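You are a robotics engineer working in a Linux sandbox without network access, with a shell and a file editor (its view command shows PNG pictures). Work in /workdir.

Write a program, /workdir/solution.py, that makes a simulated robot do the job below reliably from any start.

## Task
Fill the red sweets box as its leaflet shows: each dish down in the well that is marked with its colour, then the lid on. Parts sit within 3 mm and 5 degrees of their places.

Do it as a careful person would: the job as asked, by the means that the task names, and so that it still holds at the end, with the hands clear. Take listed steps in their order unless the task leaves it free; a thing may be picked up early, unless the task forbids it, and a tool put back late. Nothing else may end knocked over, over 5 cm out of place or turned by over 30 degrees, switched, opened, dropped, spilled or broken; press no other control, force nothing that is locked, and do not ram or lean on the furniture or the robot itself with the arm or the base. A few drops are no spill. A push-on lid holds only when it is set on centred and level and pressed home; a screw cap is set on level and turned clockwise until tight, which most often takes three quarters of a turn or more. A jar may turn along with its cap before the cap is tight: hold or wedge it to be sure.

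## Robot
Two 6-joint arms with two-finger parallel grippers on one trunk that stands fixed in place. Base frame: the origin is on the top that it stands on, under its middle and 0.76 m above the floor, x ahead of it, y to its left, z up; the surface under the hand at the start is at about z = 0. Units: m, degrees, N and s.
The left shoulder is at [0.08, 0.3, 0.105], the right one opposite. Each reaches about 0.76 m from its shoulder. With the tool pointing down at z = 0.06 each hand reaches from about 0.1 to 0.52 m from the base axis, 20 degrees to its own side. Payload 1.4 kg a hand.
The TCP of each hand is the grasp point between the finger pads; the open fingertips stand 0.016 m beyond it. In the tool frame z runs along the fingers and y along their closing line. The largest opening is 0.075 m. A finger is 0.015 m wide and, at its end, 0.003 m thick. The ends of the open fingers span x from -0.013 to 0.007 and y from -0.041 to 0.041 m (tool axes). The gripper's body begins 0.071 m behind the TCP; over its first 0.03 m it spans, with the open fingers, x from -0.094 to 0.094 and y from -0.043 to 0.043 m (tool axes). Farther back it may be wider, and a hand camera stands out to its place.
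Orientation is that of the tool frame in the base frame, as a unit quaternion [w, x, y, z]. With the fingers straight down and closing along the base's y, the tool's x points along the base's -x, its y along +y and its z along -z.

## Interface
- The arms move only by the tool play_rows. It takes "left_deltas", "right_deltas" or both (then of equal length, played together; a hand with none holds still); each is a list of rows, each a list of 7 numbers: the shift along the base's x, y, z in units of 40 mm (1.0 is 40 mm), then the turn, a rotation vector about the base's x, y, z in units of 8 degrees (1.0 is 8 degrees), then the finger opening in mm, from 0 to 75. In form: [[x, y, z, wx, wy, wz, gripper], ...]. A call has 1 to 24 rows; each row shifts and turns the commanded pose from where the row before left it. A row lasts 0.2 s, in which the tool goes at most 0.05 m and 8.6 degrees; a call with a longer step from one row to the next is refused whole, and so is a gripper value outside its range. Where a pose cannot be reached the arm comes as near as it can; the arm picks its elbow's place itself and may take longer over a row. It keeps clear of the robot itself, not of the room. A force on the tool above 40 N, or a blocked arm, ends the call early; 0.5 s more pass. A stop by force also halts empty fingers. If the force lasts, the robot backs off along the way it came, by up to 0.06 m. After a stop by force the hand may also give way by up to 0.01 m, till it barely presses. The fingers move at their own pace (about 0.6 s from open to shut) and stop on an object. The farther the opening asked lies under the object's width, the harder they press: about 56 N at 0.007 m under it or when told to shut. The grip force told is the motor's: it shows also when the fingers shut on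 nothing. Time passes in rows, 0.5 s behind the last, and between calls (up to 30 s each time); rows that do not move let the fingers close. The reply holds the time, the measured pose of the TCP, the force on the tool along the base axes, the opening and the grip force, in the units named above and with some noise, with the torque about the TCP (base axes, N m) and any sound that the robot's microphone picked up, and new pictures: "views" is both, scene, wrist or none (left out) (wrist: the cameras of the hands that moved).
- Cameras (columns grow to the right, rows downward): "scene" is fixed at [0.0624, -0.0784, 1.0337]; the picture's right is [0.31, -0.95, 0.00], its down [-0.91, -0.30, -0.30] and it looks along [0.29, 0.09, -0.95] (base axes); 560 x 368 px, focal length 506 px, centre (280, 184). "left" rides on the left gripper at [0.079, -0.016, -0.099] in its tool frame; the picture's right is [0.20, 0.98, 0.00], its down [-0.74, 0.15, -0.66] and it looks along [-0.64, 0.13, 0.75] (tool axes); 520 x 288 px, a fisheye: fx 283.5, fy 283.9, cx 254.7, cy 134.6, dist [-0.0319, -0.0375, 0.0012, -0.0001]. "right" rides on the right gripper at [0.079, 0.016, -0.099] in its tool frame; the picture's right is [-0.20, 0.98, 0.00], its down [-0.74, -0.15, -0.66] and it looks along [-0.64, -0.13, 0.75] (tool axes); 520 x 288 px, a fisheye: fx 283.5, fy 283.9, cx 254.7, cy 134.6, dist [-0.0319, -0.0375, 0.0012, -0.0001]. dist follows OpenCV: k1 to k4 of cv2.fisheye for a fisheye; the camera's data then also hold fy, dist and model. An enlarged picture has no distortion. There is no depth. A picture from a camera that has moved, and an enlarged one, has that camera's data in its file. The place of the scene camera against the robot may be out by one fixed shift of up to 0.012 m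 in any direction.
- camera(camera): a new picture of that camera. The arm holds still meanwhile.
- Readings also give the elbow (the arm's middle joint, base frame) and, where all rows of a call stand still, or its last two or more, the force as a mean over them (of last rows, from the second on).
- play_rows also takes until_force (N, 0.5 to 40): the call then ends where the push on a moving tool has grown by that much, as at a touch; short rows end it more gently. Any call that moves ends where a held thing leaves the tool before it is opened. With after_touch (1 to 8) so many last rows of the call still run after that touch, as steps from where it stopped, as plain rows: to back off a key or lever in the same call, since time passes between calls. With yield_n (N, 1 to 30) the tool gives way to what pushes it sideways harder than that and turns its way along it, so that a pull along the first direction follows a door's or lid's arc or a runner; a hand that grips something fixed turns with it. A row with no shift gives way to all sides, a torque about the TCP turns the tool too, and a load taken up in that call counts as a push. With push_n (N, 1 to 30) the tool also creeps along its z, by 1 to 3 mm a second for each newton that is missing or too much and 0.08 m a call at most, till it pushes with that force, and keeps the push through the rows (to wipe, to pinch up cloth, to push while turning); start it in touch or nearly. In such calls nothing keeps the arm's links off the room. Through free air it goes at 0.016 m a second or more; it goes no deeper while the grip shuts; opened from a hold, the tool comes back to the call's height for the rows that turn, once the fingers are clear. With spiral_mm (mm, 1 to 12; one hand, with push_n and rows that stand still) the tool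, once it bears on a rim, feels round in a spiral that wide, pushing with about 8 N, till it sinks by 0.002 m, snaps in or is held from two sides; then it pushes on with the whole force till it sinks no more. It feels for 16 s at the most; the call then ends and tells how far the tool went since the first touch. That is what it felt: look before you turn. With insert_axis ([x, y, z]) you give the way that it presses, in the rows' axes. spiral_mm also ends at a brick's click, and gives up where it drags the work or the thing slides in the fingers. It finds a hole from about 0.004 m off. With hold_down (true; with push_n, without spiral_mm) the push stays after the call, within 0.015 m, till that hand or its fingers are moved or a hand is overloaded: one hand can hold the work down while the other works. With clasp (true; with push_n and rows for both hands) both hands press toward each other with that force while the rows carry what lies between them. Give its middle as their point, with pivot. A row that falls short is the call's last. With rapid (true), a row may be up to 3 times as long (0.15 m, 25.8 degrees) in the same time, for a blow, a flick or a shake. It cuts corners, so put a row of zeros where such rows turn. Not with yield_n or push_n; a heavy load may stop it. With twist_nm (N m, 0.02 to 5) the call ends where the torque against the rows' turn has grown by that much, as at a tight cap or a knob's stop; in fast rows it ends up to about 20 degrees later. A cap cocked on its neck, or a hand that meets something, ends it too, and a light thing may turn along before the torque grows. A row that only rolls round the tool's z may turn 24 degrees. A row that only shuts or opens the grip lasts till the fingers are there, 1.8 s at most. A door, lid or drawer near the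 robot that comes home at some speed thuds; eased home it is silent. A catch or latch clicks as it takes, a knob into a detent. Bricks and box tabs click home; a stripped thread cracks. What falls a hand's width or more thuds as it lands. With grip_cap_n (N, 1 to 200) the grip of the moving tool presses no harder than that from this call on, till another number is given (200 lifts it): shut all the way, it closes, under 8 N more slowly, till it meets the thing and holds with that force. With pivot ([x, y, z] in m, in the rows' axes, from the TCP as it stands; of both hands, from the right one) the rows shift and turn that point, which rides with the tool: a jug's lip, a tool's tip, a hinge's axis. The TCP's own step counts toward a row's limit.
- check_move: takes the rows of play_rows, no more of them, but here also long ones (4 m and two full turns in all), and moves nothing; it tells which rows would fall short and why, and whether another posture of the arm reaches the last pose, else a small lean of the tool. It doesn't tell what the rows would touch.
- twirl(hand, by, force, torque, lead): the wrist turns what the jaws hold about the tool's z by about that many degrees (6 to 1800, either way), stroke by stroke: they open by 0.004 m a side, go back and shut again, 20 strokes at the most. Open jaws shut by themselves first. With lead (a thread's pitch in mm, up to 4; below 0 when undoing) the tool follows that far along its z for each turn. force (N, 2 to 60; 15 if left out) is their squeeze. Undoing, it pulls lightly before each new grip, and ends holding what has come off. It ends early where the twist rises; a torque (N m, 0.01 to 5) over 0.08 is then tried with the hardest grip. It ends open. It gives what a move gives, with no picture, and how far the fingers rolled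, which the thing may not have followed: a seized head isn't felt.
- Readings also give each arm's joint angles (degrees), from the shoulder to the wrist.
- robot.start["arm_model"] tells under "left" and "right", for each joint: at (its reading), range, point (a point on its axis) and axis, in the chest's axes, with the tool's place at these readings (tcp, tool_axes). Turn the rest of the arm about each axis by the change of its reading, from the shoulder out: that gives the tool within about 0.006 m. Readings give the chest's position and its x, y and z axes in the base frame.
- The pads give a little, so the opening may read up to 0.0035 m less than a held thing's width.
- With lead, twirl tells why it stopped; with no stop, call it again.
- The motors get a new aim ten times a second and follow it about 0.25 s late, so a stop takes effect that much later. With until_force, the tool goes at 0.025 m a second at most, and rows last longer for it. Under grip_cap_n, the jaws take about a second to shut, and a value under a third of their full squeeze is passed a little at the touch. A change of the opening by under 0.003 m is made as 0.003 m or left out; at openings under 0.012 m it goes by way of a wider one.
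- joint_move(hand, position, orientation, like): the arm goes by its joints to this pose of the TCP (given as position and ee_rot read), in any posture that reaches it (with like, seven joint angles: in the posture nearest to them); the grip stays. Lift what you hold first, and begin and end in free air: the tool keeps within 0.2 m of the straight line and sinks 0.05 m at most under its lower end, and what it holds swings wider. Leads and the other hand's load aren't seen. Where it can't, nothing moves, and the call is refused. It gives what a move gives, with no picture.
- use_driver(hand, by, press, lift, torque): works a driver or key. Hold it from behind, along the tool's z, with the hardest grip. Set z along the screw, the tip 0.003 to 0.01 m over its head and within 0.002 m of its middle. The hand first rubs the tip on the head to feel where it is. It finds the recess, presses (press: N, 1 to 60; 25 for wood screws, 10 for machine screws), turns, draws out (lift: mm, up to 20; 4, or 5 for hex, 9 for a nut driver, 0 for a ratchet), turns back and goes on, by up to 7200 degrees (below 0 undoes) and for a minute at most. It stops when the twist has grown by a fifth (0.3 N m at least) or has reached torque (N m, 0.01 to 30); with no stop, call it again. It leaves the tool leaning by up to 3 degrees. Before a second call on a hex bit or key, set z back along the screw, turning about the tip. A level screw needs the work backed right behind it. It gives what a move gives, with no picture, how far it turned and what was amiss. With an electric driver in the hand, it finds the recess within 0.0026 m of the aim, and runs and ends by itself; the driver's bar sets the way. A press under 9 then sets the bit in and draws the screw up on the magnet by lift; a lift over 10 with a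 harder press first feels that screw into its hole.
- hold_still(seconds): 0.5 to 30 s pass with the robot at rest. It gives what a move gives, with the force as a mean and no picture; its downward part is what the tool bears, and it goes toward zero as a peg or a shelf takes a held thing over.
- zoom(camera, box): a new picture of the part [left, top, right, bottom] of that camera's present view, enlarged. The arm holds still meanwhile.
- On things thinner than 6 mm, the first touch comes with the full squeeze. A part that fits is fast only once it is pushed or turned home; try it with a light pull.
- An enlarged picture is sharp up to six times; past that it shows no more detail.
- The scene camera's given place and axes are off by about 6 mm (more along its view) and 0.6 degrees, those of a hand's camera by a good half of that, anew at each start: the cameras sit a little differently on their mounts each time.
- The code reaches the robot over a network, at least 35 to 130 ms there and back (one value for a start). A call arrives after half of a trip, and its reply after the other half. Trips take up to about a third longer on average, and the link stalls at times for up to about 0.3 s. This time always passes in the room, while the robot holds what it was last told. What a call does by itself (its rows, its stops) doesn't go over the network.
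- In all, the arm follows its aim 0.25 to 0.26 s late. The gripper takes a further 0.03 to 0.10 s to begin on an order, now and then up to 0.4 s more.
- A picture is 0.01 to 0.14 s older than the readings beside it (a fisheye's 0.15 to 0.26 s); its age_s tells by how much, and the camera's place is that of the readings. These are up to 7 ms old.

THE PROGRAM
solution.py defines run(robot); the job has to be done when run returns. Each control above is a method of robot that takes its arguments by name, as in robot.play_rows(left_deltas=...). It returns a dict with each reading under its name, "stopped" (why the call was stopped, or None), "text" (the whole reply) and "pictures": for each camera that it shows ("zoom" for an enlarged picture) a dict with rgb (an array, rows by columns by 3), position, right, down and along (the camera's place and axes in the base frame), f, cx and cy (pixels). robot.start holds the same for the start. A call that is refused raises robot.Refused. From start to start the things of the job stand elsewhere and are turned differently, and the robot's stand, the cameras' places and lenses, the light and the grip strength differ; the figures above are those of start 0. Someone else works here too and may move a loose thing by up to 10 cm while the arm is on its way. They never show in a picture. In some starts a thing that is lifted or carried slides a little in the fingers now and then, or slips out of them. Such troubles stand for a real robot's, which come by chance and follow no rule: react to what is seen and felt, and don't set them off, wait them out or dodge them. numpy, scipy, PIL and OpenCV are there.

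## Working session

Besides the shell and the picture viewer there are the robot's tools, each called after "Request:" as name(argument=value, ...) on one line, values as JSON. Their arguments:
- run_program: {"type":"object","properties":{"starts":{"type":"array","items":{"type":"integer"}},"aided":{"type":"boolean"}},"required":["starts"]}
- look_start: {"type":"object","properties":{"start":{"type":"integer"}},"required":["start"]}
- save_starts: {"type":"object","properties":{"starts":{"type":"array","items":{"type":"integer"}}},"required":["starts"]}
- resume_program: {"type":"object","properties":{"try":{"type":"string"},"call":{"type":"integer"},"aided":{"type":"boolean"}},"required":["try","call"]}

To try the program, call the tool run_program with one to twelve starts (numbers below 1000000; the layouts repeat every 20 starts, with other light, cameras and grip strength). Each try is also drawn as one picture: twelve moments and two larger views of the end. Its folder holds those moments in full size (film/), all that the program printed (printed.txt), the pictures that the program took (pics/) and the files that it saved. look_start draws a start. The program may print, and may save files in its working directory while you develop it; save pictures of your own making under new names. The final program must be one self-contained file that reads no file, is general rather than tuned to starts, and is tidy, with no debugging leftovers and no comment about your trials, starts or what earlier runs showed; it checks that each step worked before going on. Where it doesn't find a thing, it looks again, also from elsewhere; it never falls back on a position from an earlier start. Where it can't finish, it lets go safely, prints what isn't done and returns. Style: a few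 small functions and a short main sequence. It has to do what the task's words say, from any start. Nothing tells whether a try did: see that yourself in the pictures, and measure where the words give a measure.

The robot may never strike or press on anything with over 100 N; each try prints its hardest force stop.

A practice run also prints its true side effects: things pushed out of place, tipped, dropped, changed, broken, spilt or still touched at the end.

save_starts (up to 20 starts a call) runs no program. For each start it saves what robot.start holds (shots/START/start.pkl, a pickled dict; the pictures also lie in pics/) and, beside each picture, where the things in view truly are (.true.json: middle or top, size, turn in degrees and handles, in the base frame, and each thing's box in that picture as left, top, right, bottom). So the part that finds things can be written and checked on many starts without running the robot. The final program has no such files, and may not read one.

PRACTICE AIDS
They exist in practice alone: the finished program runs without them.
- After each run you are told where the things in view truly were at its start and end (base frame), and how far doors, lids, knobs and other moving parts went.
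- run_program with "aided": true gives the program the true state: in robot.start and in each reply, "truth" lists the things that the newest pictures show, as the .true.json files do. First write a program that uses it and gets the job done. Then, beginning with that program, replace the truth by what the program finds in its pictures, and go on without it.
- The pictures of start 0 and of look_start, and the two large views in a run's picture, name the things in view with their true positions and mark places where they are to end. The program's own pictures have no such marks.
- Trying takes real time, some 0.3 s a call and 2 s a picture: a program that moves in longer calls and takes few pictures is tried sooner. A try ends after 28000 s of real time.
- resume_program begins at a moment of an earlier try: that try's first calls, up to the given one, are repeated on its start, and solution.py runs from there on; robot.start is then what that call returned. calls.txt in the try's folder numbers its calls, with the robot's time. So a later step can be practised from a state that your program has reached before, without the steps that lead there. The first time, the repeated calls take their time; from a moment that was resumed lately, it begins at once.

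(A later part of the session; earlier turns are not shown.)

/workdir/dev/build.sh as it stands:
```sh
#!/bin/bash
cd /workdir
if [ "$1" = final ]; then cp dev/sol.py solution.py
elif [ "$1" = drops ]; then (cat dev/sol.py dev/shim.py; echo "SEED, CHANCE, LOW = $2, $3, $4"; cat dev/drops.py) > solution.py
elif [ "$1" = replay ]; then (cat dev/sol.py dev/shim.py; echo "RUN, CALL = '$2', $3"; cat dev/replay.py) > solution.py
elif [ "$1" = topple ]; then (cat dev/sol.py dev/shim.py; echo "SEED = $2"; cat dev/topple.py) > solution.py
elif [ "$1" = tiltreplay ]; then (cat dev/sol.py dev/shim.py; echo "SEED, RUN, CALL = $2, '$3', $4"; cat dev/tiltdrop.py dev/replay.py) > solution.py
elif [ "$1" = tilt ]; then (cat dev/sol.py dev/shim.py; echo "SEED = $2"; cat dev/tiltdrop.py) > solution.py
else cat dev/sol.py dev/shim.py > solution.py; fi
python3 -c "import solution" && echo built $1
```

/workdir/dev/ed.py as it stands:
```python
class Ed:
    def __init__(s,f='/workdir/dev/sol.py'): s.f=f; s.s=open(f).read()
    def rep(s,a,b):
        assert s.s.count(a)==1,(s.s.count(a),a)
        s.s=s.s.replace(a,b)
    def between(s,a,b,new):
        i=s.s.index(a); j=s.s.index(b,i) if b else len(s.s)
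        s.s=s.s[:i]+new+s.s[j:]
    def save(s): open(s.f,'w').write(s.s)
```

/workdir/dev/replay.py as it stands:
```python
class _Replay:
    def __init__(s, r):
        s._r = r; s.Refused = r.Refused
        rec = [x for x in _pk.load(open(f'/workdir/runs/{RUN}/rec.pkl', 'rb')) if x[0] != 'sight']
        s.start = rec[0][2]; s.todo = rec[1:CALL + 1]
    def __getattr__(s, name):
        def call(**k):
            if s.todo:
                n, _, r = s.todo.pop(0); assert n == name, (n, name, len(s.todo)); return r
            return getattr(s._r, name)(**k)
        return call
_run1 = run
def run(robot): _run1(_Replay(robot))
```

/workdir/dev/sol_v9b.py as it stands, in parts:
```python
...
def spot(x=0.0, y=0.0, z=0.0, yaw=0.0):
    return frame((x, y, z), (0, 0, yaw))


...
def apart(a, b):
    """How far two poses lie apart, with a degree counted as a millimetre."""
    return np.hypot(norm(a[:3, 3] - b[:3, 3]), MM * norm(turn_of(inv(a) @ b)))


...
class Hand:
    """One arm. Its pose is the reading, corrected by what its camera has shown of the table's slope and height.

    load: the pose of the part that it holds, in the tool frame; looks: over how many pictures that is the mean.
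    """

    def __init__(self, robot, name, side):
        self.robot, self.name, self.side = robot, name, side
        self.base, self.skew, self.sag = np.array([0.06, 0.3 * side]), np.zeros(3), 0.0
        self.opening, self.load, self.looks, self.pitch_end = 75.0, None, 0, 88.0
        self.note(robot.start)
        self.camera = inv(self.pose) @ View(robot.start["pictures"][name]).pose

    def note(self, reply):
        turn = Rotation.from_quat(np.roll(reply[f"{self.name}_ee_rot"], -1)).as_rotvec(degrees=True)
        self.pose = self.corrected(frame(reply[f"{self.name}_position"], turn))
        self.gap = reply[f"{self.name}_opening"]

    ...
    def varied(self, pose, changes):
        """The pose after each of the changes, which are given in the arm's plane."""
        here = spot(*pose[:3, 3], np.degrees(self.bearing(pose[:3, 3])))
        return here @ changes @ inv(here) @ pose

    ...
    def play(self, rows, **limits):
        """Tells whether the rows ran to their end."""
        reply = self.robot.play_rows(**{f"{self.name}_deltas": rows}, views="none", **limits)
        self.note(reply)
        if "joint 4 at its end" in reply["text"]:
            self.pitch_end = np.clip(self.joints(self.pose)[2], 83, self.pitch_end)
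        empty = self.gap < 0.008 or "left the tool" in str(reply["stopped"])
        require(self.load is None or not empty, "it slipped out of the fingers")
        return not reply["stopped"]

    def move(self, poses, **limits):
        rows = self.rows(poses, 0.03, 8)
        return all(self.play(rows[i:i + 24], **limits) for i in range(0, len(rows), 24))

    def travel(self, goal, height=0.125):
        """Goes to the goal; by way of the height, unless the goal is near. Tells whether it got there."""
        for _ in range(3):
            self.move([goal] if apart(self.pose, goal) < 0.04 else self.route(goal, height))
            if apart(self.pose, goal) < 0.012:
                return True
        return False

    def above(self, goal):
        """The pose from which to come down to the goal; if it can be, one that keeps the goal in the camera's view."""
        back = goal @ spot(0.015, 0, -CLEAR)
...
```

```bash
cd /workdir; sed -n 800,1200p dev/sol.py
```

```text
    """The ways to the part's seat, or to a free spot from where one grasp gets it there, each behind its cost."""
    holds, awkward = grasps(part.shape)
    seats = np.array([part.seat @ spot(yaw=yaw) for yaw in range(0, 360, part.shape.symmetry)])
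    spots = np.array([place for place in free_spots(job, part) if apart(part.pose, place) > 0.04])
    goals = np.concatenate([job.box.pose @ seats, spots])
    put = {hand: trouble(job, hand, part, goals, holds) for hand in job.hands}
    onward = np.min([(cost + cost[:len(seats)].min(axis=0) + awkward).min(axis=1) for cost in put.values()], axis=0) + 6
    onward[:len(seats)] = 0
    effort = onward + np.array([10 * apart(part.pose, goal) for goal in goals])
    slants = (0,) if part is job.lid else (0, -15, 15)
    for hand, askew, aslant in product(job.hands, slants, slants):
        takes, awkward = grasps(part.shape, askew, aslant)
        costs = trouble(job, hand, part, part.seen_by.get(hand, part.pose), takes) + awkward + put[hand] + effort[:, None]
        costs[:len(seats)] += np.inf if aslant else 0       # such a grip sits too deep for a well
        for grasp, hold, cost, goal in zip(takes, holds, costs.min(axis=0), costs.argmin(axis=0)):
            direct = goal < len(seats)
            yield cost, Way(hand, grasp, hold, (seats if direct else goals)[goal], direct)


def turns(job, part):
    """The ways to turn a toppled dish on a free spot, each behind its cost: so far that it falls onto its foot, if
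    that can be, else onto its side."""
    shape = part.shape
    if shape is MIDDLE_DISH:        # across its corners, and deep
        lines, tilts = [((0, 0, yaw), 0.009) for yaw in range(0, 360, 60)], (25, 90, 180)
    else:                           # across its parallel sides, or across its rim and foot
        lines = [((0, 0, 90), -0.009), ((0, 0, -90), -0.009), ((90, 0, 0), -0.016), ((-90, 0, 0), -0.016)]
        tilts = (25, 45, 90, 180)
    takes = np.array([frame((0, 0, shape.height / 2), line) @ frame(turn=(0, lean, 0)) @ spot(z=depth) @ frame(-PAD)
                      for line, depth in lines for lean in range(0, 360, 10)])
    takes = takes[(part.pose @ takes)[:, 2, 2] < -0.6]
    goals = (free_spots(job, part)[::7, None] @ tipped(shape, tilts)).reshape(-1, 4, 4)
    for hand in job.hands:
        costs = np.array([[tilt_of(goal) / 3 + 80 * np.hypot(goal[0, 3] - 0.28, abs(goal[1, 3]) - 0.2)] for goal in goals])
        for poses, margin in ((part.seen_by.get(hand, part.pose)[None], 0.004), (goals, 0.025)):
            upright, cost = -(poses[:, None] @ takes)[..., 2, 2], trouble(job, hand, part, poses, takes, margin)
            costs = costs + np.where((upright > 0.55) & (cost < CRAMPED), cost + 20 * (1 - upright), np.inf)
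        for grasp, cost, goal in zip(takes, costs.min(axis=0), costs.argmin(axis=0)):
            yield cost, Way(hand, grasp, grasp, goals[goal], False)


def plan(job, part):
    """The easiest way on which the arm keeps clear of itself, with room to spare if that can be had."""
    options = [(cost + extra + 1.5 * job.tries(way), margin, way)
               for cost, way in (turns if toppled(part.pose) else ways)(job, part) if cost < np.inf
               for extra, margin in ((0, 0.005), (25, 0))]
    for _, margin, way in sorted(options, key=first):
        job.make_room(way.hand)
        pose = part.seen_by.get(way.hand, part.pose)
        if all(way.hand.could_reach(place @ way.grasp, margin) for place in (pose, way.goal)[:1 + toppled(pose)]):
            part.pose = pose
            return way
    part.lost = True
    raise Setback("no hand reaches it")


def steer(hand, part, aim, tolerance):
    """Looks and moves in turn till the tool is where aim() wants it, as measured at the part's corners."""
    for attempt in range(8):
        target = aim()
        corners = carried(part.pose, part.corners)
        misses = (carried(target @ inv(hand.pose), corners) - corners) * (1, 1, 0.3)
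        if norm(misses, axis=1).max() < tolerance * (1 + attempt / 8):
            return
        require(hand.slack(target) > 0.7, "the hand does not reach that far")
        hand.move([target], **({"until_force": 15} if target[2, 3] < hand.pose[2, 3] - 0.008 else {}))
    raise Setback("the hand does not get to its place")


def find_toppled(job, part, views):
    """Whether several views agree that the dish lies toppled. The one that best shows an end of it gives its pose."""
    places = patch(levelled(part.pose), 0.12, 61)
    places = places[~job.crowded(part, places[:, None], 0.005)]
    found = [(score + abs(view.facing(pose)), score, middle_of(part.shape, pose), pose) for view in views
             for score, pose in [toppled_sighting(view, part.shape, places)] if toppled(pose)]
    for _, _, middle, pose in sorted(found, key=first, reverse=True):
        if sum(score for _, score, other, _ in found if norm(other - middle) < 0.02) > 1.2:
            part.pose = pose
            return True
    return False


def find_again(job, hand, part):
    """Looks for a part that has been moved or has fallen: on the table or the box, level, aslant or toppled."""
    lies = [(0, 0, 0), *((z, x, y) for x, y in ((0, 0), (15, 0), (-15, 0), (0, 15), (0, -15)) for z in (FLOOR, 0.03))]
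    place, views = levelled(part.pose), []
    for view in hand.overlook(place, 0.14 + 0.03 * (part is job.lid)):
        view = view.behind(job.box)
        views.append(view)
        for z, *tilt in lies:
            guess = place @ frame((0, 0, z), (*tilt, 0))
            for share, pose in sightings(view, part.shape, guess, Search(0.07, 60, 3, 0.01, 10) if z else MOVED._replace(tilt=10)):
                if is_it(view, part, share, pose):
                    part.pose = pose
                    return
    part.lost = not (job.tried and part is not job.lid and find_toppled(job, part, views))
    require(not part.lost, "it is not where it was")


def approach(job, part):
    """Brings an open hand above the part, following it if it has been moved. Gives the way to go on by."""
    sure, part.seen_by = False, {}
    for _ in range(8):
        way = plan(job, part)
        hand, before = way.hand, part.pose
        hand.opening = 70.0
        if toppled(part.pose):
            if hand in part.seen_by:
                return way
            find_again(job, hand, part)
            part.seen_by[hand] = part.pose
            continue
        if not hand.travel(hand.above(part.pose @ way.grasp)):
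            job.tried.append(way)
            continue
        view = hand.look().behind(job.box)
        seen = sight(view, part, Search(0.045, 15, 3, levels=(0, 0.01, -0.01)))
        if seen and apart(before, part.pose) > 0.02:
            sure = False
        elif seen and (sure or is_it(view, part, 1, part.pose)):
            job.confirm(part)
            if hand in part.seen_by or hand.could_reach(part.pose @ way.grasp, 0.005):
                return way
        else:
            find_again(job, hand, part)
            sure = True
        part.seen_by[hand] = part.pose
    raise Setback("the hand does not get above it")


def watch_load(job, hand, part):
    """Finds where the held part lies in the hand: the mean of the first looks since it last slid. Gives the view."""
    view, part.pose = hand.look(), hand.pose @ hand.load
    share, pose = fit(view.behind(job.box), part.shape, part.pose, (MM, MM, MM, 1, 1, 1), (2, 1.5, 1))
    hand.looks = hand.looks + 1 if share > 0.7 and apart(pose, part.pose) < MM else 1
    if hand.looks <= 5:
        require(sight(view.behind(job.box), part, SLID, Search(0.025, 25, 6, 0.01, 10), least=0.6), "it is not seen in the hand")
        hand.load = between(hand.load, inv(hand.pose) @ part.pose, 1 / hand.looks)
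        part.pose = hand.pose @ hand.load
    return view


def pick_up(job, part, way):
    hand = way.hand

    def aim():
        require(sight(hand.look().behind(job.box), part, SLID), "it is not where it was")
        top = part.pose @ spot(z=part.shape.height)
        if tilt_of(top) < 5:
            part.pose = levelled(top, top[2, 3] - part.shape.height)
        return part.pose @ spot(z=0.03) @ way.grasp

    steer(hand, part, aim, 2.5 * MM)
    hand.move([part.pose @ way.grasp], until_force=12)
    require(apart(hand.pose, part.pose @ way.grasp) < 0.008, "the fingers do not get round it")
    hand.set_fingers(0)
    require(abs(hand.gap - part.shape.grip[1]) < 0.01, "the fingers missed it")
    hand.load, hand.looks = inv(hand.pose) @ part.pose @ way.grasp @ inv(way.hold), 0
    hand.move([hand.raised(max(job.clear(part) - part.pose[2, 3], 0.04))])
    watch_load(job, hand, part)


def carry(job, hand, part, place):
    """Takes the held part to above the place, higher where the way leads over the lid's knob. Tells if it got there."""
    goal = spot(z=job.clear(part) - place[2, 3]) @ place @ inv(hand.load)
    passing = min(norm(pose[:2, 3] - job.lid.pose[:2, 3]) for pose in hand.route(goal, goal[2, 3]))
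    over_knob = part is not job.lid and passing < norm(part.corners, axis=1).max() + 0.04
    return hand.travel(goal, goal[2, 3] + 0.025 * over_knob)


def set_down(job, hand, part, place):
    """Puts the held part on the table."""
    carry(job, hand, part, place)
    with suppress(Setback):
        watch_load(job, hand, part)
    part.pose = levelled(hand.pose @ hand.load)
    hand.move([spot(z=-0.005) @ part.pose @ inv(hand.load)], until_force=8)
    hand.let_go()


def turn_over(part, way):
    """Takes a toppled dish and sets it down turned as the way says."""
    hand, back = way.hand, spot(z=-0.045)
    hand.opening = 75.0
    require(hand.travel(spot(z=0.04) @ part.pose @ way.grasp @ back, 0.15), "the hand does not get above it")
    score, pose = snap_body(hand.look(), part.shape, part.pose, 0.018)
    take, put = (pose if score > 0.4 else part.pose) @ way.grasp, way.goal @ way.grasp
    require(hand.move([take @ back, take], until_force=12), "the fingers do not get round it")
    hand.set_fingers(0)
    require(hand.gap > 0.025 and apart(hand.pose, take) < 0.015, "the fingers missed it")
    hand.load = inv(way.grasp)
    hand.travel(spot(z=0.07) @ put, 0.15)
    hand.move([spot(z=-0.075) @ hand.pose], until_force=8)
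    part.pose, hand.load = way.goal if toppled(way.goal) else levelled(way.goal), None
    hand.set_fingers(75)
    hand.move([hand.pose @ back], until_force=15)


def seated(job, part):
    """Whether the part was last seen in its seat with all its corners down."""
    off = inv(job.box.pose @ part.seat) @ part.pose
    return norm(off[:2, 3]) < 0.005 and np.abs(carried(off, part.corners)[:, 2]).max() < 0.005


def lower_into_box(job, part, way):
    """Steers the held part down into its seat; where it catches, lifts it and tries a little to each side."""
    hand, box = way.hand, job.box

    def aim(height, *searches):
        view = watch_load(job, hand, part).behind(part)
        box.lost = not sight(view, box, CLOSE_BY, *searches, least=0.65 if searches else TRACKED)
        require(not box.lost, "the box is not where it was")
        return box.pose @ way.goal @ spot(z=height) @ inv(hand.load)

    require(carry(job, hand, part, box.pose @ way.goal), "the hand does not get above the box")
    hand.move([aim(job.clear(part) - FLOOR, Search(0.04, 10), MOVED)])
    steer(hand, part, lambda: aim(0.036), 2.5 * MM)
    for x, y in ((0, 0), (0, 0), (2.5, 0), (-2.5, 0), (0, 2.5), (0, -2.5)):
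        steer(hand, part, lambda: aim(0.015) @ spot(x * MM, y * MM), 1.0 * MM)
        hand.move([spot(z=(box.pose @ way.goal - part.pose)[2, 3] - 0.002) @ hand.pose], until_force=10)
        aim(0)
        if seated(job, part):
            return
        hand.move([hand.raised(0.008)])
    raise Setback("it does not go down")


def check_seat(job, hand, part):
    """Makes sure that the part sits in its seat now that it is let go, and notes just where."""
    view, box = hand.look(), job.box
    require(sight(view.behind(box), part, SLID) and sight(view.behind(part), box, CLOSE_BY, least=TRACKED)
            and seated(job, part), "it is not seen in its seat")
    down = box.pose @ levelled(inv(box.pose) @ part.pose, FLOOR)
    _, pose = fit(view.behind(box), part.shape, down, (0.003, 0.003, 0.0001, 0.05, 0.05, 2), (3, 2, 1.5, 1, 1))
    job.settle(part, levelled(inv(box.pose) @ pose, FLOOR))


def bring(job, part):
    """Takes the part to its seat, or one leg of the way there."""
    while job.unready:
        study_box(job, job.unready[-1])
        job.unready.pop()
    job.confirm(job.box)
    way = approach(job, part)
    job.tried.append(way)
    if toppled(part.pose):
        return turn_over(part, way)
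    pick_up(job, part, way)
    if way.direct:
        lower_into_box(job, part, way)
        way.hand.let_go()
        check_seat(job, way.hand, part)
    else:
        set_down(job, way.hand, part, way.goal)
        job.tried.pop()


def recover(job, hand, part):
    """After a setback: puts down what the hand still holds, and gets it clear."""
    if hand.load is not None:
        with suppress(Setback):
            hand.move([hand.raised(job.clear(part) - (hand.pose @ hand.load)[2, 3])])
            spots = free_spots(job, part)
            costs = trouble(job, hand, part, spots, inv(hand.load)[None])[:, 0]
            set_down(job, hand, part, spots[np.argmin(costs + [10 * apart(part.pose, place) for place in spots])])
    if hand.opening == 0:
        part.pose = part.pose if hand.load is None else hand.pose @ hand.load
        hand.let_go()
        with suppress(Setback):
            find_again(job, hand, part)
            check_seat(job, hand, part)


def put_in(job, part):
    """Tells whether the part has got into its seat."""
    job.tried = []
    for _ in range(12):
        try:
            survey(job)
            if part.lost or job.box.lost:
                print(f"{part.name}: it or the box is not to be found")
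                break
            bring(job, part)
        except (Setback, job.robot.Refused) as setback:
            print(f"{part.name}: {setback}")
            for hand in job.hands:
                recover(job, hand, part)
        if part.rest is not None:
            return True
    return False


def run(robot):
    job = Job(robot)
    for hand in job.hands:
        hand.find_camera()
    done = all(put_in(job, part) for part in (*job.dishes, job.lid))
    for hand in job.hands:
        hand.park()
    print("The box is filled and closed." if done else f"Not in place: {', '.join(p.name for p in job.loose()[1:])}.")
```

```bash
cd /workdir; ls runs | tail -20; cat dev/shim.py; cat dev/tiltdrop.py; cat dev/sum.sh
```

```text
028_start5
028_start6
028_start7
028_start8
029_start0
029_start10
029_start11
029_start12
029_start14
029_start2
029_start4
029_start9
030_start9
031_start9
032_start0
032_start13
032_start15
032_start16
032_start17
032_start5


# ======================= dev shim =======================
import pickle as _pk, time as _time, sys as _sys, traceback as _tb
np.set_printoptions(precision=1, suppress=True, linewidth=200)
_S = dict(n=0, log=None, truth={}, t=0, rec=[], job=None, depth=0, fits=[])
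_NAMES = {'red': 'melon seed dish', 'white': 'coconut dish', 'orange': 'kumquat dish', 'green': 'winter melon dish', 'yellow': 'ginger dish',
          'brown': 'tamarind dish', 'pink': 'lotus seed dish', 'lid': 'sweets box lid', 'box': 'sweets box base'}
def _L(*a):
    print('  ' * _S['depth'] + f"[{_S['n']} {_S['t']:.0f}s]", *a, file=_S['log'], flush=True)
def _P(T):
    if T is None: return 'None'
    l = levelled(T); t = turn_of(inv(l) @ T)
    if tilt_of(T) > 60: return f"({T[0,3]*1e3:.1f},{T[1,3]*1e3:.1f},{T[2,3]*1e3:.1f} TOPPLED {tilt_of(T):.0f} axis {T[0,2]:.2f},{T[1,2]:.2f})"
    return f"({T[0,3]*1e3:.1f},{T[1,3]*1e3:.1f},{T[2,3]*1e3:.1f} yaw {turn_of(l)[2]:.1f} tilt {t[0]:.1f},{t[1]:.1f})"
class _Robot:
    def __init__(s, r): s._r = r; s.start = r.start; s.Refused = r.Refused; _S['rec'].append(('start', {}, r.start))
    def __getattr__(s, name):
        def call(**k):
            r = getattr(s._r, name)(**k); _S['n'] += 1; _S['t'] = r.get('time_s', _S['t'])
            _S['rec'].append((name, k, r))
            for t in (r.get('truth') or []): _S['truth'][t['name']] = t
            if name == 'play_rows':
                h = 'left' if 'left_deltas' in k else 'right'; rows = np.array(k[h + '_deltas'])
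                extra = [l for l in r['text'].split('\n') if not any(l.startswith(p) for p in ('left_', 'right_', 'time_s', 'chest', 'left joints', 'right joints', 'truth'))]
                _L(h, len(rows), 'rows d', rows[:, :3].sum(0) * 40, rows[:, 3:6].sum(0) * 8, '->', np.array(r[h + '_position']) * 1e3, 'F', r[h + '_force'], 'gap', r[h + '_opening'],
                   {a: b for a, b in k.items() if a not in (h + '_deltas', 'views')} or '', r['stopped'] or '', *[x[:150] for x in extra])
            if name == 'check_move' and 'short' in r['text']: _L('check', r['text'][:130])
            return r
        return call
def _wrap(name, show):
    f = globals()[name]
    def g(*a, **k):
        if show(a, None, True) is not None: _L('>', name, show(a, None, True))
        _S['depth'] += 1
        try: r = f(*a, **k)
        except Setback as e: _L('! SETBACK', name, e); raise
        finally: _S['depth'] -= 1
        if show(a, r, False) is not None: _L('<', name, show(a, r, False))
        return r
    globals()[name] = g
_fit0 = fit
def fit(view, shape, pose, *a, **k):
    r = _fit0(view, shape, pose, *a, **k); _S['fits'].append(r[0]); return r
_sight0 = sight
def sight(view, part, *a, **k):
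    _S['fits'] = []; before = part.pose
    ok = _sight0(view, part, *a, **k)
    t = _S['truth'].get(_NAMES[part.name]); job = _S['job']
    rel = ''
    p = _S.get('part')
    if part is job.box and p is not None and p.seat is not None and norm((p.pose - part.pose)[:2, 3]) < .12:
        tp = _S['truth'].get(_NAMES[p.name])
        rel = 'REL ' + _P(inv(part.pose @ p.seat) @ p.pose) + (f" {tp['centre']} t{tp['tilt']}" if tp else '')
    _S['last'] = (view, part)
    _L('sight', part.name, ok, _P(part.pose), 'shares', ' '.join(f'{s:.2f}' for s in _S['fits']), rel, (t['centre'], t['yaw'] + 90, t['tilt']) if t else '')
    _S['rec'].append(('sight', dict(n=_S['n'], name=part.name, ok=ok, before=before, pose=part.pose, shape=tuple(part.shape), vpose=view.pose, screens=list(view.screens)), view.picture))
    return ok
def _way(w):
    if w is None: return 'None'
    return f"{w.hand.name} direct={w.direct} grasp yaw {turn_of(levelled(w.grasp @ inv(DOWN)))[2]:.0f} lean {np.degrees(np.arcsin(w.grasp[2,0])):.0f} goal {_P(w.goal)}"
_wrap('plan', lambda a, r, pre: None if pre else _way(r))
_wrap('survey', lambda a, r, pre: _S.__setitem__('sv', _S['n']) if pre else None if _S.get('sv') == _S['n'] else ' '.join(f'{p.name}{_P(None if p.lost else p.pose)}' for p in a[0].loose()))
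_wrap('study_box', lambda a, r, pre: a[1].name if pre else (r, np.degrees(a[1].skew), round(float(a[1].sag) * 1e3, 1), a[1].camera[:3, 3] * 1e3, a[0].scene_shift * 1e3, [int(turn_of(d.seat)[2].round()) if d.seat is not None else None for d in a[0].dishes]))
_wrap('bring', lambda a, r, pre: _S.__setitem__('part', a[1]) or a[1].name if pre else (a[1].name, _P(a[1].rest if a[1].rest is None else inv(a[1].seat) @ a[1].rest)))
for _n in ('pick_up', 'lower_into_box', 'set_down', 'steer', 'check_seat', 'turn_over'):
    _wrap(_n, lambda a, r, pre: '' if pre else None)
_wrap('watch_load', lambda a, r, pre: None if pre or a[1].looks != 1 else 'reset ' + _P(a[2].pose))
_wrap('find_again', lambda a, r, pre: '' if pre else (_P(a[2].pose), _S['truth'].get(_NAMES[a[2].name])))
_is0 = is_it
def is_it(view, part, share, pose):
    ok = _is0(view, part, share, pose)
    if share == 1 and type(share) is int and part.name in COLOURS:
        _L('is_it', part.name, ok, 'rim %.2f %.2f' % rim_agreement(view, part.shape, pose), view.colour(patch(pose @ spot(z=part.shape.height - 0.003), 0.015)).astype(float).round(2).tolist())
    return ok
_look0 = Hand.look
def _look(self):
    v = _look0(self); _S['rec'].append(('sight', dict(n=_S['n'], name='look', ok=False, before=None, pose=None, shape=None, vpose=v.pose, screens=list(v.screens)), v.picture)); return v
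Hand.look = _look
_init0 = Job.__init__
def _init(self, robot): _init0(self, robot); _S['job'] = self
Job.__init__ = _init
_run0 = run
def run(robot):
    _S['log'] = open('log.txt', 'w'); t0 = _time.process_time()
    try: _run0(_Robot(robot))
    except Exception: _L(_tb.format_exc()); print(_tb.format_exc()[-600:])
    finally:
        _L('cpu', _time.process_time() - t0); print('calls', _S['n'], 'cpu', int(_time.process_time() - t0))
        _pk.dump(_S['rec'], open('rec.pkl', 'wb'))
_pick0 = pick_up
def pick_up(job, part, way):
    global _rng
    if 'plan' not in _S:
        _rng = np.random.default_rng(SEED + int(job.robot.start['left_position'][2] * 1e4))
        _S['plan'] = {*map(str, _rng.choice(['red', 'green', 'yellow', 'brown', 'orange', 'white'], 2, replace=False)), 'pink'}
    _pick0(job, part, way)
    if part.name in _S['plan']:
        _S['plan'].discard(part.name); hand = way.hand
        spots = free_spots(job, part)
        for _ in range(8000):
            s = spots[_rng.integers(len(spots))]
            if s[0, 3] > 0.39 or s[0, 3] < 0.2 or abs(s[1, 3]) > 0.3: continue
            axis = _rng.normal(size=2); axis /= norm(axis)
            tool = spot(z=_rng.uniform(0.05, 0.08)) @ s @ frame(turn=(*(axis * _rng.uniform(77, 100)), 0)) @ inv(hand.load)
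            pr = carried(tool, PROBES)
            near = job.crowded(part, patch(s, .045, 3)[None], .01).any()
            if not near and hand.slack(tool) > 3 and hand.slack(spot(z=.16 - tool[2, 3]) @ tool) > 2 and pr[:, 2].min() > .02 and pr[:, 0].max() < .5 and not job.crowded(part, pr[None], .03).any():
                if hand.could_reach(tool, .01): break
        else: print('no tilt drop'); return
        hand.travel(tool, 0.16)
        _L('#### DROP', part.name, _P(hand.pose @ hand.load)); print('tilted drop', part.name)
        part.pose, hand.load = levelled(hand.pose @ hand.load), None
        hand.set_fingers(75); hand.move([hand.pose @ spot(z=-0.05)]); hand.move([hand.raised(.05)])
        with suppress(Setback): find_again(job, hand, part)
        raise Setback('(forced drop)')
_snap0 = snap_body
def snap_body(view, shape, pose, reach):
    r = _snap0(view, shape, pose, reach)
    if reach > .01: _L('snap %.2f' % r[0], (r[1] - pose)[:3, 3] * 1e3); _S['rec'].append(('sight', dict(n=_S['n'], name='snap', ok=True, before=pose, pose=r[1], shape=tuple(shape), vpose=view.pose, screens=[]), view.picture))
    return r
_ts0 = toppled_sighting
def toppled_sighting(view, shape, places):
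    r = _ts0(view, shape, places); _L('toppled? %.2f' % r[0], _P(r[1]), middle_of(shape, r[1]) * 1e3, '%.2f' % view.facing(r[1]))
    _S['rec'].append(('sight', dict(n=_S['n'], name='top', ok=r[0], before=None, pose=r[1], shape=tuple(shape), vpose=view.pose, screens=[]), view.picture)); return r
#!/bin/bash
# short account of runs
for r in /workdir/runs/$1*; do echo "== $(basename $r): reach $(grep -c 'out of reach' $r/log.txt) checks $(grep -c '] check ' $r/log.txt) descents $(grep -c "until_force': 10" $r/log.txt) resets $(grep -c 'watch_load reset' $r/log.txt) picks $(grep -c '> pick_up' $r/log.txt)"; grep -E "SETBACK bring|find_again|Error" $r/log.txt | grep -v "> find" | sed 's/^ *//' | cut -c1-${2:-130} | head -12; done
```

```bash
cd /workdir; grep -n "#### DROP" runs/032_start15/log.txt; n=$(grep -n "#### DROP yellow" runs/032_start15/log.txt | cut -d: -f1); sed -n "$((n-6)),$((n+45))p" runs/032_start15/log.txt | cut -c1-330
```

```text
207:  [160 184s] #### DROP green (205.8,-98.8,75.7 TOPPLED 79 axis -0.59,0.78)
280:  [213 258s] #### DROP yellow (312.0,202.5,66.1 TOPPLED 85 axis -0.86,0.50)
    [208 250s] left 1 rows d [  0.3  -1.9 -29. ] [ 0.   0.2 -0.3] -> [430.9 333.4  36.4] F [-0.7, -0.7, 0.3] gap 0.07 {'until_force': 12} 
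    [209 252s] left 3 rows d [0. 0. 0.] [0. 0. 0.] -> [430.5 333.9  36.4] F [1.4, -0.3, 2.5] gap 0.0556  
    [210 253s] left 3 rows d [ 0. -0. 69.] [-0. -0. -0.] -> [431.4 332.6 102.5] F [-1.7, 0.1, -1.5] gap 0.0556  
      [211 253s] sight yellow True (430.6,334.1,67.5 yaw 8.3 tilt 2.0,0.9) shares 0.97  ([0.433, 0.329, 0.081], 6.0, 0)
    [211 253s] < watch_load reset (430.6,334.1,67.5 yaw 8.3 tilt 2.0,0.9)
  [213 258s] left 20 rows d [-145.6 -115.8  -30.7] [-55.5 -64.7  24.5] -> [282.9 219.3  71. ] F [-0.7, 0.1, -0.1] gap 0.0556  
  [213 258s] #### DROP yellow (312.0,202.5,66.1 TOPPLED 85 axis -0.86,0.50)
  [214 259s] left 3 rows d [0. 0. 0.] [0. 0. 0.] -> [284.3 218.4  73.1] F [-0.1, -0.6, -0.3] gap 0.0749  
  [215 260s] left 2 rows d [-42.9  10.6  23.4] [ 0.1  0.  -0. ] -> [259.  225.1  88.6] F [0.2, 0.1, 0.3] gap 0.0749   left hand out of reach, approached as far as the arm can: row 2 (row 2: the arm would meet the robot's body; short by 0.018 m and 0.0 degrees)
  [216 261s] left 2 rows d [ 0. -0. 50.] [ 0.  0. -0.] -> [258.6 225.   89.2] F [-0.6, 0.2, -1.3] gap 0.0749   left hand out of reach, approached as far as the arm can: row 1 (row 1: the arm would meet the robot's body; short by 0.024 m and 0.0 degrees)
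  [216 261s] > find_again 
    [217 262s] left 13 rows d [-12.1   2.8  52. ] [-3.1 53.6 24.5] -> [258.6 225.   89.2] F [0.1, 0.8, -0.5] gap 0.0749   left hand out of reach, approached as far as the arm can: row 1 (row 1: the arm would meet the robot's body; short by 0.026 m and 0.0 degrees)
    [218 263s] left 13 rows d [-12.1   2.8  52. ] [-3.1 53.6 24.5] -> [258.6 225.   89.3] F [0.0, 0.1, -0.7] gap 0.0749   left hand out of reach, approached as far as the arm can: row 1 (row 1: the arm would meet the robot's body; short by 0.026 m and 0.0 degrees)
    [219 264s] left 13 rows d [-12.1   2.8  51.9] [-3.1 53.6 24.5] -> [258.6 225.   89.3] F [0.5, 0.2, -0.5] gap 0.0749   left hand out of reach, approached as far as the arm can: row 1 (row 1: the arm would meet the robot's body; short by 0.026 m and 0.0 degrees)
    [221 267s] left 18 rows d [ -8.9 -72.7  51.9] [-22.   39.9  86.2] -> [258.6 224.9  89.4] F [0.4, 0.5, -1.0] gap 0.0749   left hand out of reach, approached as far as the arm can: row 1 (row 1: the arm would meet the robot's body; short by 0.026 m and 0.0 degrees)
    [222 268s] left 18 rows d [ -8.9 -72.6  51.8] [-22.1  40.   86.2] -> [258.6 224.9  89.5] F [0.1, 0.9, -0.2] gap 0.0749   left hand out of reach, approached as far as the arm can: row 1 (row 1: the arm would meet the robot's body; short by 0.026 m and 0.0 degrees)
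    [223 268s] left 18 rows d [ -8.9 -72.6  51.7] [-22.1  40.   86.2] -> [258.6 224.9  89.5] F [0.2, 1.0, 0.8] gap 0.0749   left hand out of reach, approached as far as the arm can: row 1 (row 1: the arm would meet the robot's body; short by 0.026 m and 0.0 degrees)
    [225 272s] left 13 rows d [41.1 56.6 51.7] [ 20.8  48.1 -36.5] -> [258.6 224.9  89.5] F [-0.3, -0.1, 0.0] gap 0.0749   left hand out of reach, approached as far as the arm can: row 1 (row 1: the arm would meet the robot's body; short by 0.026 m and 0.0 degrees)
    [226 272s] left 13 rows d [41.1 56.6 51.7] [ 20.8  48.1 -36.5] -> [258.6 224.9  89.6] F [0.0, 0.3, -1.0] gap 0.0749   left hand out of reach, approached as far as the arm can: row 1 (row 1: the arm would meet the robot's body; short by 0.026 m and 0.0 degrees)
    [227 273s] left 13 rows d [41.1 56.6 51.6] [ 20.8  48.1 -36.5] -> [258.6 224.9  89.6] F [1.1, 0.7, -0.4] gap 0.0749   left hand out of reach, approached as far as the arm can: row 1 (row 1: the arm would meet the robot's body; short by 0.026 m and 0.0 degrees)
    [229 277s] left 24 rows d [  37.9 -100.9   51.6] [-30.1  26.2 125.8] -> [258.7 224.9  89.6] F [0.6, 0.5, 0.5] gap 0.0749   left hand out of reach, approached as far as the arm can: row 1 (row 1: the arm would meet the robot's body; short by 0.025 m and 0.0 degrees)
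    [230 278s] left 24 rows d [  37.8 -100.9   51.6] [-30.1  26.2 125.8] -> [258.7 224.9  89.6] F [0.3, 0.5, -0.2] gap 0.0749   left hand out of reach, approached as far as the arm can: row 1 (row 1: the arm would meet the robot's body; short by 0.026 m and 0.0 degrees)
    [231 278s] left 24 rows d [  37.8 -100.9   51.6] [-30.1  26.2 125.7] -> [258.7 224.9  89.6] F [0.4, 1.3, -0.2] gap 0.0749   left hand out of reach, approached as far as the arm can: row 1 (row 1: the arm would meet the robot's body; short by 0.026 m and 0.0 degrees)
    [233 282s] left 19 rows d [44.9 51.  51.6] [ 33.7  33.6 -76.1] -> [258.7 224.9  89.6] F [1.0, 0.2, 0.4] gap 0.0749   left hand out of reach, approached as far as the arm can: row 1 (row 1: the arm would meet the robot's body; short by 0.026 m and 0.0 degrees)
    [234 282s] left 19 rows d [44.9 51.  51.6] [ 33.7  33.6 -76.1] -> [258.7 224.9  89.6] F [-0.2, 0.2, -0.3] gap 0.0749   left hand out of reach, approached as far as the arm can: row 1 (row 1: the arm would meet the robot's body; short by 0.025 m and 0.0 degrees)
    [235 283s] left 19 rows d [44.9 51.  51.6] [ 33.7  33.6 -76.1] -> [258.7 224.9  89.6] F [0.6, 0.5, -0.5] gap 0.0749   left hand out of reach, approached as far as the arm can: row 1 (row 1: the arm would meet the robot's body; short by 0.026 m and 0.0 degrees)
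    [236 283s] toppled? 0.41 (332.4,194.6,-3.0 yaw 120.0 tilt -0.0,-0.0) [332.4 194.6  12. ] 0.32
    [236 283s] toppled? 0.43 (260.1,63.0,25.9 TOPPLED 90 axis 0.03,1.00) [260.6  78.   25.9] 0.86
    [236 283s] toppled? 0.42 (259.1,66.0,25.9 TOPPLED 90 axis 0.03,1.00) [259.6  81.   25.9] 0.85
    [236 283s] toppled? 0.42 (331.9,196.2,-3.0 yaw 118.0 tilt -0.0,-0.0) [331.9 196.2  12. ] 0.32
    [236 283s] toppled? 0.40 (333.4,194.6,-3.0 yaw 120.0 tilt -0.0,-0.0) [333.4 194.6  12. ] 0.32
    [236 283s] ! SETBACK find_again it is not where it was
  [236 283s] ! SETBACK bring (forced drop)
  [237 310s] left 23 rows d [-138.7  225.1   51.6] [-34.3  36.4 119.1] -> [258.6 225.   89.6] F [0.3, -0.2, -0.2] gap 0.0749   left hand out of reach, approached as far as the arm can: row 1 (row 1: the arm would meet the robot's body; short by 0.026 m and 0.0 degrees)
  [238 310s] left 23 rows d [-138.6  225.    51.6] [-34.3  36.4 119.1] -> [258.6 225.   89.6] F [0.2, -0.3, -0.2] gap 0.0749   left hand out of reach, approached as far as the arm can: row 1 (row 1: the arm would meet the robot's body; short by 0.026 m and 0.0 degrees)
  [239 311s] left 23 rows d [-138.6  225.    51.6] [-34.3  36.4 119.1] -> [258.6 225.   89.6] F [0.3, 0.0, -0.8] gap 0.0749   left hand out of reach, approached as far as the arm can: row 1 (row 1: the arm would meet the robot's body; short by 0.025 m and 0.0 degrees)
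[248 311s] < survey box(347.9,5.3,3.7 yaw -3.1 tilt 0.8,-0.3) yellow(345.7,195.6,0.0 yaw 19.0 tilt 0.0,0.0) brown(320.7,331.3,0.0 yaw 2.5 tilt 0.0,0.0) pink(470.8,-154.0,0.0 yaw 9.7 tilt 0.0,0.0) lid(293.0,-267.5,0.0 yaw 4.4 tilt 0.0,0.0)
[248 311s] > bring yellow
    [249 311s] check left hand would fall short: row 1, 2 (row 1: the arm would meet the robot's body; short by 0.037 m and 0.0 degrees; another postur
    [250 311s] check left hand would fall short: row 1, 2 (row 1: the arm would meet the robot's body; short by 0.037 m and 0.0 degrees; another postur
  [251 311s] < plan left direct=False grasp yaw -90 lean -10 goal (175.0,100.0,0.0 yaw 0.0 tilt 0.0,0.0)
  [252 320s] left 12 rows d [76.6  1.1  9.1] [ 17.4  50.7 -26. ] -> [258.7 225.6  90. ] F [0.0, -0.1, 1.0] gap 0.07   left hand out of reach, approached as far as the arm can: row 1 (row 1: the arm would meet the robot's body; short by 0.018 m and 0.0 degrees)
  [253 320s] left 12 rows d [76.5  0.5  8.7] [ 17.4  50.7 -26. ] -> [258.7 225.6  89.9] F [-0.3, 0.3, 0.7] gap 0.07   left hand out of reach, approached as far as the arm can: row 1 (row 1: the arm would meet the robot's body; short by 0.018 m and 0.0 degrees)
  [254 321s] left 12 rows d [76.5  0.5  8.8] [ 17.4  50.7 -26. ] -> [258.7 225.6  89.9] F [-0.1, -1.1, 0.0] gap 0.07   left hand out of reach, approached as far as the arm can: row 1 (row 1: the arm would meet the robot's body; short by 0.019 m and 0.0 degrees)
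    [255 321s] check left hand would fall short: row 1, 2 (row 1: the arm would meet the robot's body; short by 0.037 m and 0.0 degrees; another postur
    [256 321s] check left hand would fall short: row 1, 2 (row 1: the arm would meet the robot's body; short by 0.037 m and 0.0 degrees; another postur
  [257 321s] < plan left direct=False grasp yaw -90 lean -10 goal (175.0,100.0,0.0 yaw 0.0 tilt 0.0,0.0)
  [258 322s] left 12 rows d [76.5  0.5  8.8] [ 17.4  50.7 -26. ] -> [258.7 225.7  89.9] F [0.4, 0.6, -0.9] gap 0.07   left hand out of reach, approached as far as the arm can: row 1 (row 1: the arm would meet the robot's body; short by 0.018 m and 0.0 degrees)
  [259 323s] left 12 rows d [76.5  0.4  8.8] [ 17.4  50.7 -26. ] -> [258.7 225.7  89.9] F [-0.4, 1.3, 0.8] gap 0.07   left hand out of reach, approached as far as the arm can: row 1 (row 1: the arm would meet the robot's body; short by 0.018 m and 0.0 degrees)
  [260 324s] left 12 rows d [76.5  0.4  8.8] [ 17.4  50.7 -26. ] -> [258.7 225.7  89.9] F [-0.1, -0.1, 0.7] gap 0.07   left hand out of reach, approached as far as the arm can: row 1 (row 1: the arm would meet the robot's body; short by 0.018 m and 0.0 degrees)
    [261 324s] check left hand would fall short: row 1, 2 (row 1: the arm would meet the robot's body; short by 0.037 m and 0.0 degrees; another postur
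    [262 324s] check left hand would fall short: row 1, 2 (row 1: the arm would meet the robot's body; short by 0.037 m and 0.0 degrees; another postur
```

```bash
cd /workdir; for r in runs/015* runs/021* runs/022* runs/024* runs/025* runs/028* runs/029* runs/032*; do c=$(grep " rows d " $r/log.txt | grep -c "robot's body"); [ $c -gt 0 ] && echo $r $c; done; grep -h " rows d " runs/024*/log.txt runs/025*/log.txt runs/028*/log.txt runs/029*/log.txt | grep "robot's body" | cut -c1-300 | head -20
```

```text
runs/015_start102 1
runs/015_start104 1
runs/021_start122 2
runs/021_start124 1
runs/022_start142 1
runs/022_start144 1
runs/024_start202 2
runs/024_start204 1
runs/024_start207 1
runs/029_start0 6
runs/032_start0 1
runs/032_start15 287
runs/032_start16 1
runs/032_start5 1
    [149 191s] left 2 rows d [  1.4  -1.6 -30.2] [-0.2 -0.2 -0.1] -> [148.  222.5  49. ] F [-0.7, 0.3, 0.2] gap 0.07 {'until_force': 12}  left hand out of reach, approached as far as the arm can: row 2 (row 2: the arm would meet the robot's body; short by 0.013 m and 0.0 degrees)
    [326 266s] left 1 rows d [  0.1  -0.6 -29.6] [-0.3  0.  -0.1] -> [150.2 223.2  43.3] F [1.0, -0.3, 0.6] gap 0.07 {'until_force': 12}  left hand out of reach, approached as far as the arm can: row 1 (row 1: the arm would meet the robot's body; short by 0.005 m and 0.0 degrees)
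    [119 138s] left 2 rows d [  0.4   0.3 -31.6] [-0.   0.1  0.2] -> [175.1 301.   71.3] F [0.8, 0.3, 0.5] gap 0.0702 {'until_force': 12}  left hand out of reach, approached as far as the arm can: row 1 (row 1: the arm would meet the robot's body; short by 0.015 m and 0.0 degrees)
    [192 306s] left 2 rows d [  1.    0.8 -30.5] [-0.1  0.  -0.2] -> [168.7 377.2  42.9] F [-0.1, 0.7, -0.3] gap 0.0703 {'until_force': 12}  left hand out of reach, approached as far as the arm can: row 2 (row 2: the arm would meet the robot's body; short by 0.006 m and 0.0 degrees)
  [337 314s] left 2 rows d [-47.2  -4.6  15.9] [-0.2  0.9 -0. ] -> [211.8 155.8  93.9] F [0.1, 0.0, -0.4] gap 0.075   left hand out of reach, approached as far as the arm can: row 2 (row 2: the arm would meet the robot's body; short by 0.024 m and 0.0 degrees)
  [338 314s] left 2 rows d [ 0. -0. 50.] [-0.  0. -0.] -> [211.1 157.2 102. ] F [1.4, -0.3, -1.1] gap 0.075   left hand out of reach, approached as far as the arm can: row 1 (row 1: the arm would meet the robot's body; short by 0.018 m and 0.0 degrees)
    [339 315s] left 16 rows d [15.1 31.6 42.9] [-43.   58.5  33.8] -> [211.1 157.1 102. ] F [-0.4, -0.6, -0.3] gap 0.075   left hand out of reach, approached as far as the arm can: row 1 (row 1: the arm would meet the robot's body; short by 0.022 m and 0.0 degrees)
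    [340 316s] left 16 rows d [15.1 31.7 42.9] [-43.   58.5  33.8] -> [211.1 157.1 102. ] F [0.6, -0.1, -0.5] gap 0.075   left hand out of reach, approached as far as the arm can: row 1 (row 1: the arm would meet the robot's body; short by 0.022 m and 0.0 degrees)
    [341 317s] left 16 rows d [15.1 31.7 42.9] [-43.   58.5  33.8] -> [211.1 157.1 102. ] F [0.0, -0.1, -0.2] gap 0.075   left hand out of reach, approached as far as the arm can: row 1 (row 1: the arm would meet the robot's body; short by 0.02 m and 0.0 degrees)
    [343 319s] left 24 rows d [ -6.1 -37.4  42.9] [-60.5  34.8  96.3] -> [211.1 157.  102.1] F [0.0, -0.2, -0.5] gap 0.075   left hand out of reach, approached as far as the arm can: row 1 (row 1: the arm would meet the robot's body; short by 0.021 m and 0.0 degrees)
```

```bash
cd /workdir/dev; cat > /workdir/tmp/e1.py <<'EOF'
from ed import *
e=Ed()
e.rep('''    load: the pose of the part that it holds, in the tool frame; looks: over how many pictures that is the mean.
''','''    load: the pose of the part that it holds, in the tool frame; looks: over how many pictures that is the mean;
    wedged: whether its last move fell short at the robot's own body.
''')
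e.rep('''        self.opening, self.load, self.looks, self.pitch_end = 75.0, None, 0, 88.0
''','''        self.opening, self.load, self.looks, self.wedged, self.pitch_end = 75.0, None, 0, False, 88.0
''')
e.rep('''        self.note(reply)
        if "joint 4''','''        self.note(reply)
        self.wedged = "robot's body" in reply["text"]
        if "joint 4''')
e.rep('''            if apart(self.pose, goal) < 0.012:
                return True
        return False
''','''            if apart(self.pose, goal) < 0.012:
                return True
            if self.wedged:
                self.move([self.varied(self.pose, spot(0.04, 0, 0.01))], until_force=15)
        return False
''')
e.save()
EOF
cp /workdir/tmp/e1.py ./e1.py; python3 e1.py; rm e1.py; diff sol.py sol_v9b.py; cd ..; grep -l "slipped" runs/015*/printed.txt runs/021*/printed.txt runs/022*/printed.txt runs/024*/printed.txt runs/025*/printed.txt; cat runs/015*/printed.txt runs/021*/printed.txt runs/022*/printed.txt runs/024*/printed.txt runs/025*/printed.txt | grep -v "^calls" | sed 's/^[a-z]*: //' | sort | uniq -c | sort -rn | head -20; dev/build.sh tilt 3
```

```text
462,463c462
<     load: the pose of the part that it holds, in the tool frame; looks: over how many pictures that is the mean;
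<     wedged: whether its last move fell short at the robot's own body.
---
>     load: the pose of the part that it holds, in the tool frame; looks: over how many pictures that is the mean.
469c468
<         self.opening, self.load, self.looks, self.wedged, self.pitch_end = 75.0, None, 0, False, 88.0
---
>         self.opening, self.load, self.looks, self.pitch_end = 75.0, None, 0, 88.0
559d557
<         self.wedged = "robot's body" in reply["text"]
576,577d573
<             if self.wedged:
<                 self.move([self.varied(self.pose, spot(0.04, 0, 0.01))], until_force=15)
runs/015_start101/printed.txt
runs/015_start107/printed.txt
runs/015_start110/printed.txt
runs/021_start112/printed.txt
runs/021_start116/printed.txt
runs/021_start118/printed.txt
runs/021_start124/printed.txt
runs/022_start143/printed.txt
runs/022_start144/printed.txt
runs/022_start156/printed.txt
runs/024_start202/printed.txt
runs/024_start203/printed.txt
runs/024_start213/printed.txt
runs/024_start216/printed.txt
runs/025_start222/printed.txt
runs/025_start229/printed.txt
runs/025_start236/printed.txt
runs/025_start242/printed.txt
     54 The box is filled and closed.
     20 it slipped out of the fingers
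     14 it is not where it was
      8 the hand does not get above it
      7 the fingers do not get round it
      5 no hand reaches it
      2 the hand does not get to its place
      1 the hand does not reach that far
      1 the fingers missed it
      1 the box is not where it was
      1 it or the box is not to be found
      1 Not in place: white, orange, green, yellow, brown, pink, lid.
      1 Not in place: pink, lid.
built tilt
```

```bash
cd /workdir; for r in runs/015* runs/021* runs/022* runs/024* runs/025*; do grep -n "SETBACK bring it slipped" $r/log.txt | cut -d: -f1 | while read n; do echo "== $r"; head -$n $r/log.txt | grep " rows d " | tail -1 | cut -c1-120; tail -n +$n $r/log.txt | grep -m1 -E "< find_again|SETBACK find_again" | cut -c1-110; done; done 2>&1 | head -80
```

```text
== runs/015_start101
    [132 170s] left 3 rows d [ 0.   0.  73.3] [-0.  0. -0.] -> [260.6 319.6 103.8] F [0.1, -0.6, 0.1] gap 0.0024  stoppe
[139 182s] < find_again ('(260.4,330.2,-1.5 yaw -10.8 tilt 1.0,0.1)', None)
== runs/015_start107
    [151 230s] left 24 rows d [ 130.4 -259.5   10.2] [   1.4    4.5 -141.6] -> [298.3 119.6 117.1] F [-0.4, -0.5, 0.6] g
  [166 269s] ! SETBACK find_again it is not where it was
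== runs/015_start110
    [44 75s] left 3 rows d [ 0.   0.  73.3] [ 0.  0. -0.] -> [438.1 235.1 101.9] F [1.0, 1.0, -0.4] gap 0.0  stopped in 
[49 82s] < find_again ('(441.2,241.4,-2.1 yaw 6.2 tilt 0.6,-0.4)', None)
== runs/021_start112
    [209 246s] left 3 rows d [ 0.   0.  72.7] [-0.  0.  0.] -> [342.3 336.4 104.9] F [1.4, 0.2, 0.3] gap 0.0  stopped in
[214 253s] < find_again ('(345.0,341.0,-3.8 yaw -10.9 tilt 1.2,0.1)', None)
== runs/021_start116
    [113 192s] left 3 rows d [ 0.   0.  70.6] [-0.  0. -0.] -> [469.7 204.2 103.9] F [1.9, -0.3, 0.1] gap 0.0  stopped i
[118 200s] < find_again ('(471.4,209.2,-0.3 yaw -5.0 tilt 0.6,-0.5)', None)
== runs/021_start118
    [146 181s] left 18 rows d [ 107.9 -227.3    1.4] [ -2.5  -3.2 100.3] -> [274.  151.1 104.3] F [0.3, -0.3, 0.1] gap 0
[151 186s] < find_again ('(272.0,175.1,-1.0 yaw 58.6 tilt -0.7,-0.3)', None)
== runs/021_start124
    [53 69s] left 17 rows d [251.5 -95.4   0.1] [ -3.2   0.7 -57.5] -> [267.3  66.7 101.5] F [-0.6, 1.5, -0.3] gap 0.0  
[58 74s] < find_again ('(241.3,74.6,12.2 yaw 33.8 tilt -23.5,-9.8)', None)
== runs/021_start124
    [242 228s] left 3 rows d [ 0.   0.  70.6] [-0. -0.  0.] -> [447.5 365.3 103.5] F [-1.8, 0.0, -0.3] gap 0.0072  stopp
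[247 235s] < find_again ('(447.0,367.3,-1.2 yaw 4.7 tilt 0.9,-0.6)', None)
== runs/022_start143
    [32 56s] left 3 rows d [ 0.   0.  66.4] [ 0. -0. -0.] -> [449.5 195.1 102.3] F [-1.6, -1.5, -0.1] gap 0.0  stopped i
[37 65s] < find_again ('(451.2,195.6,0.3 yaw 9.2 tilt -0.2,-0.9)', None)
== runs/022_start144
    [32 56s] left 3 rows d [-0.  -0.  72.4] [-0.  0.  0.] -> [454.3 204.3 104.1] F [-1.9, 0.6, -0.9] gap 0.0  stopped in
[37 63s] < find_again ('(451.9,198.1,-2.9 yaw -6.3 tilt 0.7,-0.6)', None)
== runs/022_start156
    [165 252s] left 24 rows d [ -70.9 -196.6    1.8] [   0.7   -4.4 -161.2] -> [367.4 221.  106.5] F [-1.7, 0.1, -1.9] g
[170 260s] < find_again ('(370.3,222.2,-0.9 yaw -3.4 tilt 0.5,-0.5)', None)
== runs/022_start156
    [254 358s] left 3 rows d [ 0.  -0.  72.2] [0. 0. 0.] -> [263.5 324.9 104.8] F [0.0, 0.0, 0.1] gap 0.0219  stopped in
[261 370s] < find_again ('(267.8,320.2,0.6 yaw -0.9 tilt 0.9,-0.8)', None)
== runs/024_start202
    [86 108s] left 3 rows d [ 0.  0. 70.] [-0.  0.  0.] -> [149.3  36.9 106.8] F [1.0, -1.7, 1.4] gap 0.0  stopped in ro
[91 113s] < find_again ('(153.0,28.7,0.8 yaw 174.0 tilt 1.6,1.5)', None)
== runs/024_start203
    [113 143s] left 3 rows d [ 0.   0.  71.5] [0. 0. 0.] -> [189.6 314.3 100. ] F [-0.4, -0.2, -0.9] gap 0.0226  stopped
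[120 154s] < find_again ('(195.4,308.6,4.2 yaw -114.4 tilt -1.4,1.1)', None)
== runs/024_start213
    [103 135s] left 3 rows d [ 0.   0.  69.8] [ 0. -0. -0.] -> [358.  185.9 103.5] F [2.1, -0.3, 0.4] gap 0.0  stopped i
[108 143s] < find_again ('(358.5,185.7,-0.5 yaw 0.7 tilt 0.4,-1.6)', None)
== runs/024_start216
    [51 91s] left 3 rows d [ 0.  -0.  71.3] [ 0.  0. -0.] -> [470.5 205.1 102.5] F [1.7, -0.8, 0.3] gap 0.0222  stopped 
[56 98s] < find_again ('(473.0,201.3,-1.2 yaw -0.2 tilt 0.5,-0.6)', None)
== runs/025_start222
    [282 344s] right 3 rows d [ 0.   0.  81.3] [ 0. -0. -0.] -> [ 313.5 -319.5  165.5] F [0.4, 0.2, -0.7] gap 0.0  stopp
[287 352s] < find_again ('(317.0,-317.2,-2.8 yaw -10.5 tilt -1.4,0.7)', None)
== runs/025_start229
    [108 157s] left 24 rows d [ -48.3 -187.9    2.3] [  -2.4    0.7 -160.9] -> [315.3  92.4 106.5] F [-2.0, 1.3, -0.2] g
[113 163s] < find_again ('(301.5,102.4,15.1 yaw -120.2 tilt 21.3,-14.9)', None)
== runs/025_start236
    [229 286s] right 3 rows d [ 0.   0.  70.5] [-0. -0. -0.] -> [ 468.9 -161.7  121.1] F [1.8, 1.0, -0.9] gap 0.0  stopp
  [244 319s] ! SETBACK find_again it is not where it was
== runs/025_start242
    [824 316s] left 15 rows d [ 109.5 -106.1    6.6] [-0.8  4.5 86. ] -> [208.3 150.3 107. ] F [-0.9, 0.3, -0.4] gap 0.0
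[829 321s] < find_again ('(227.3,159.9,0.6 yaw 36.9 tilt -0.1,-0.5)', None)
```

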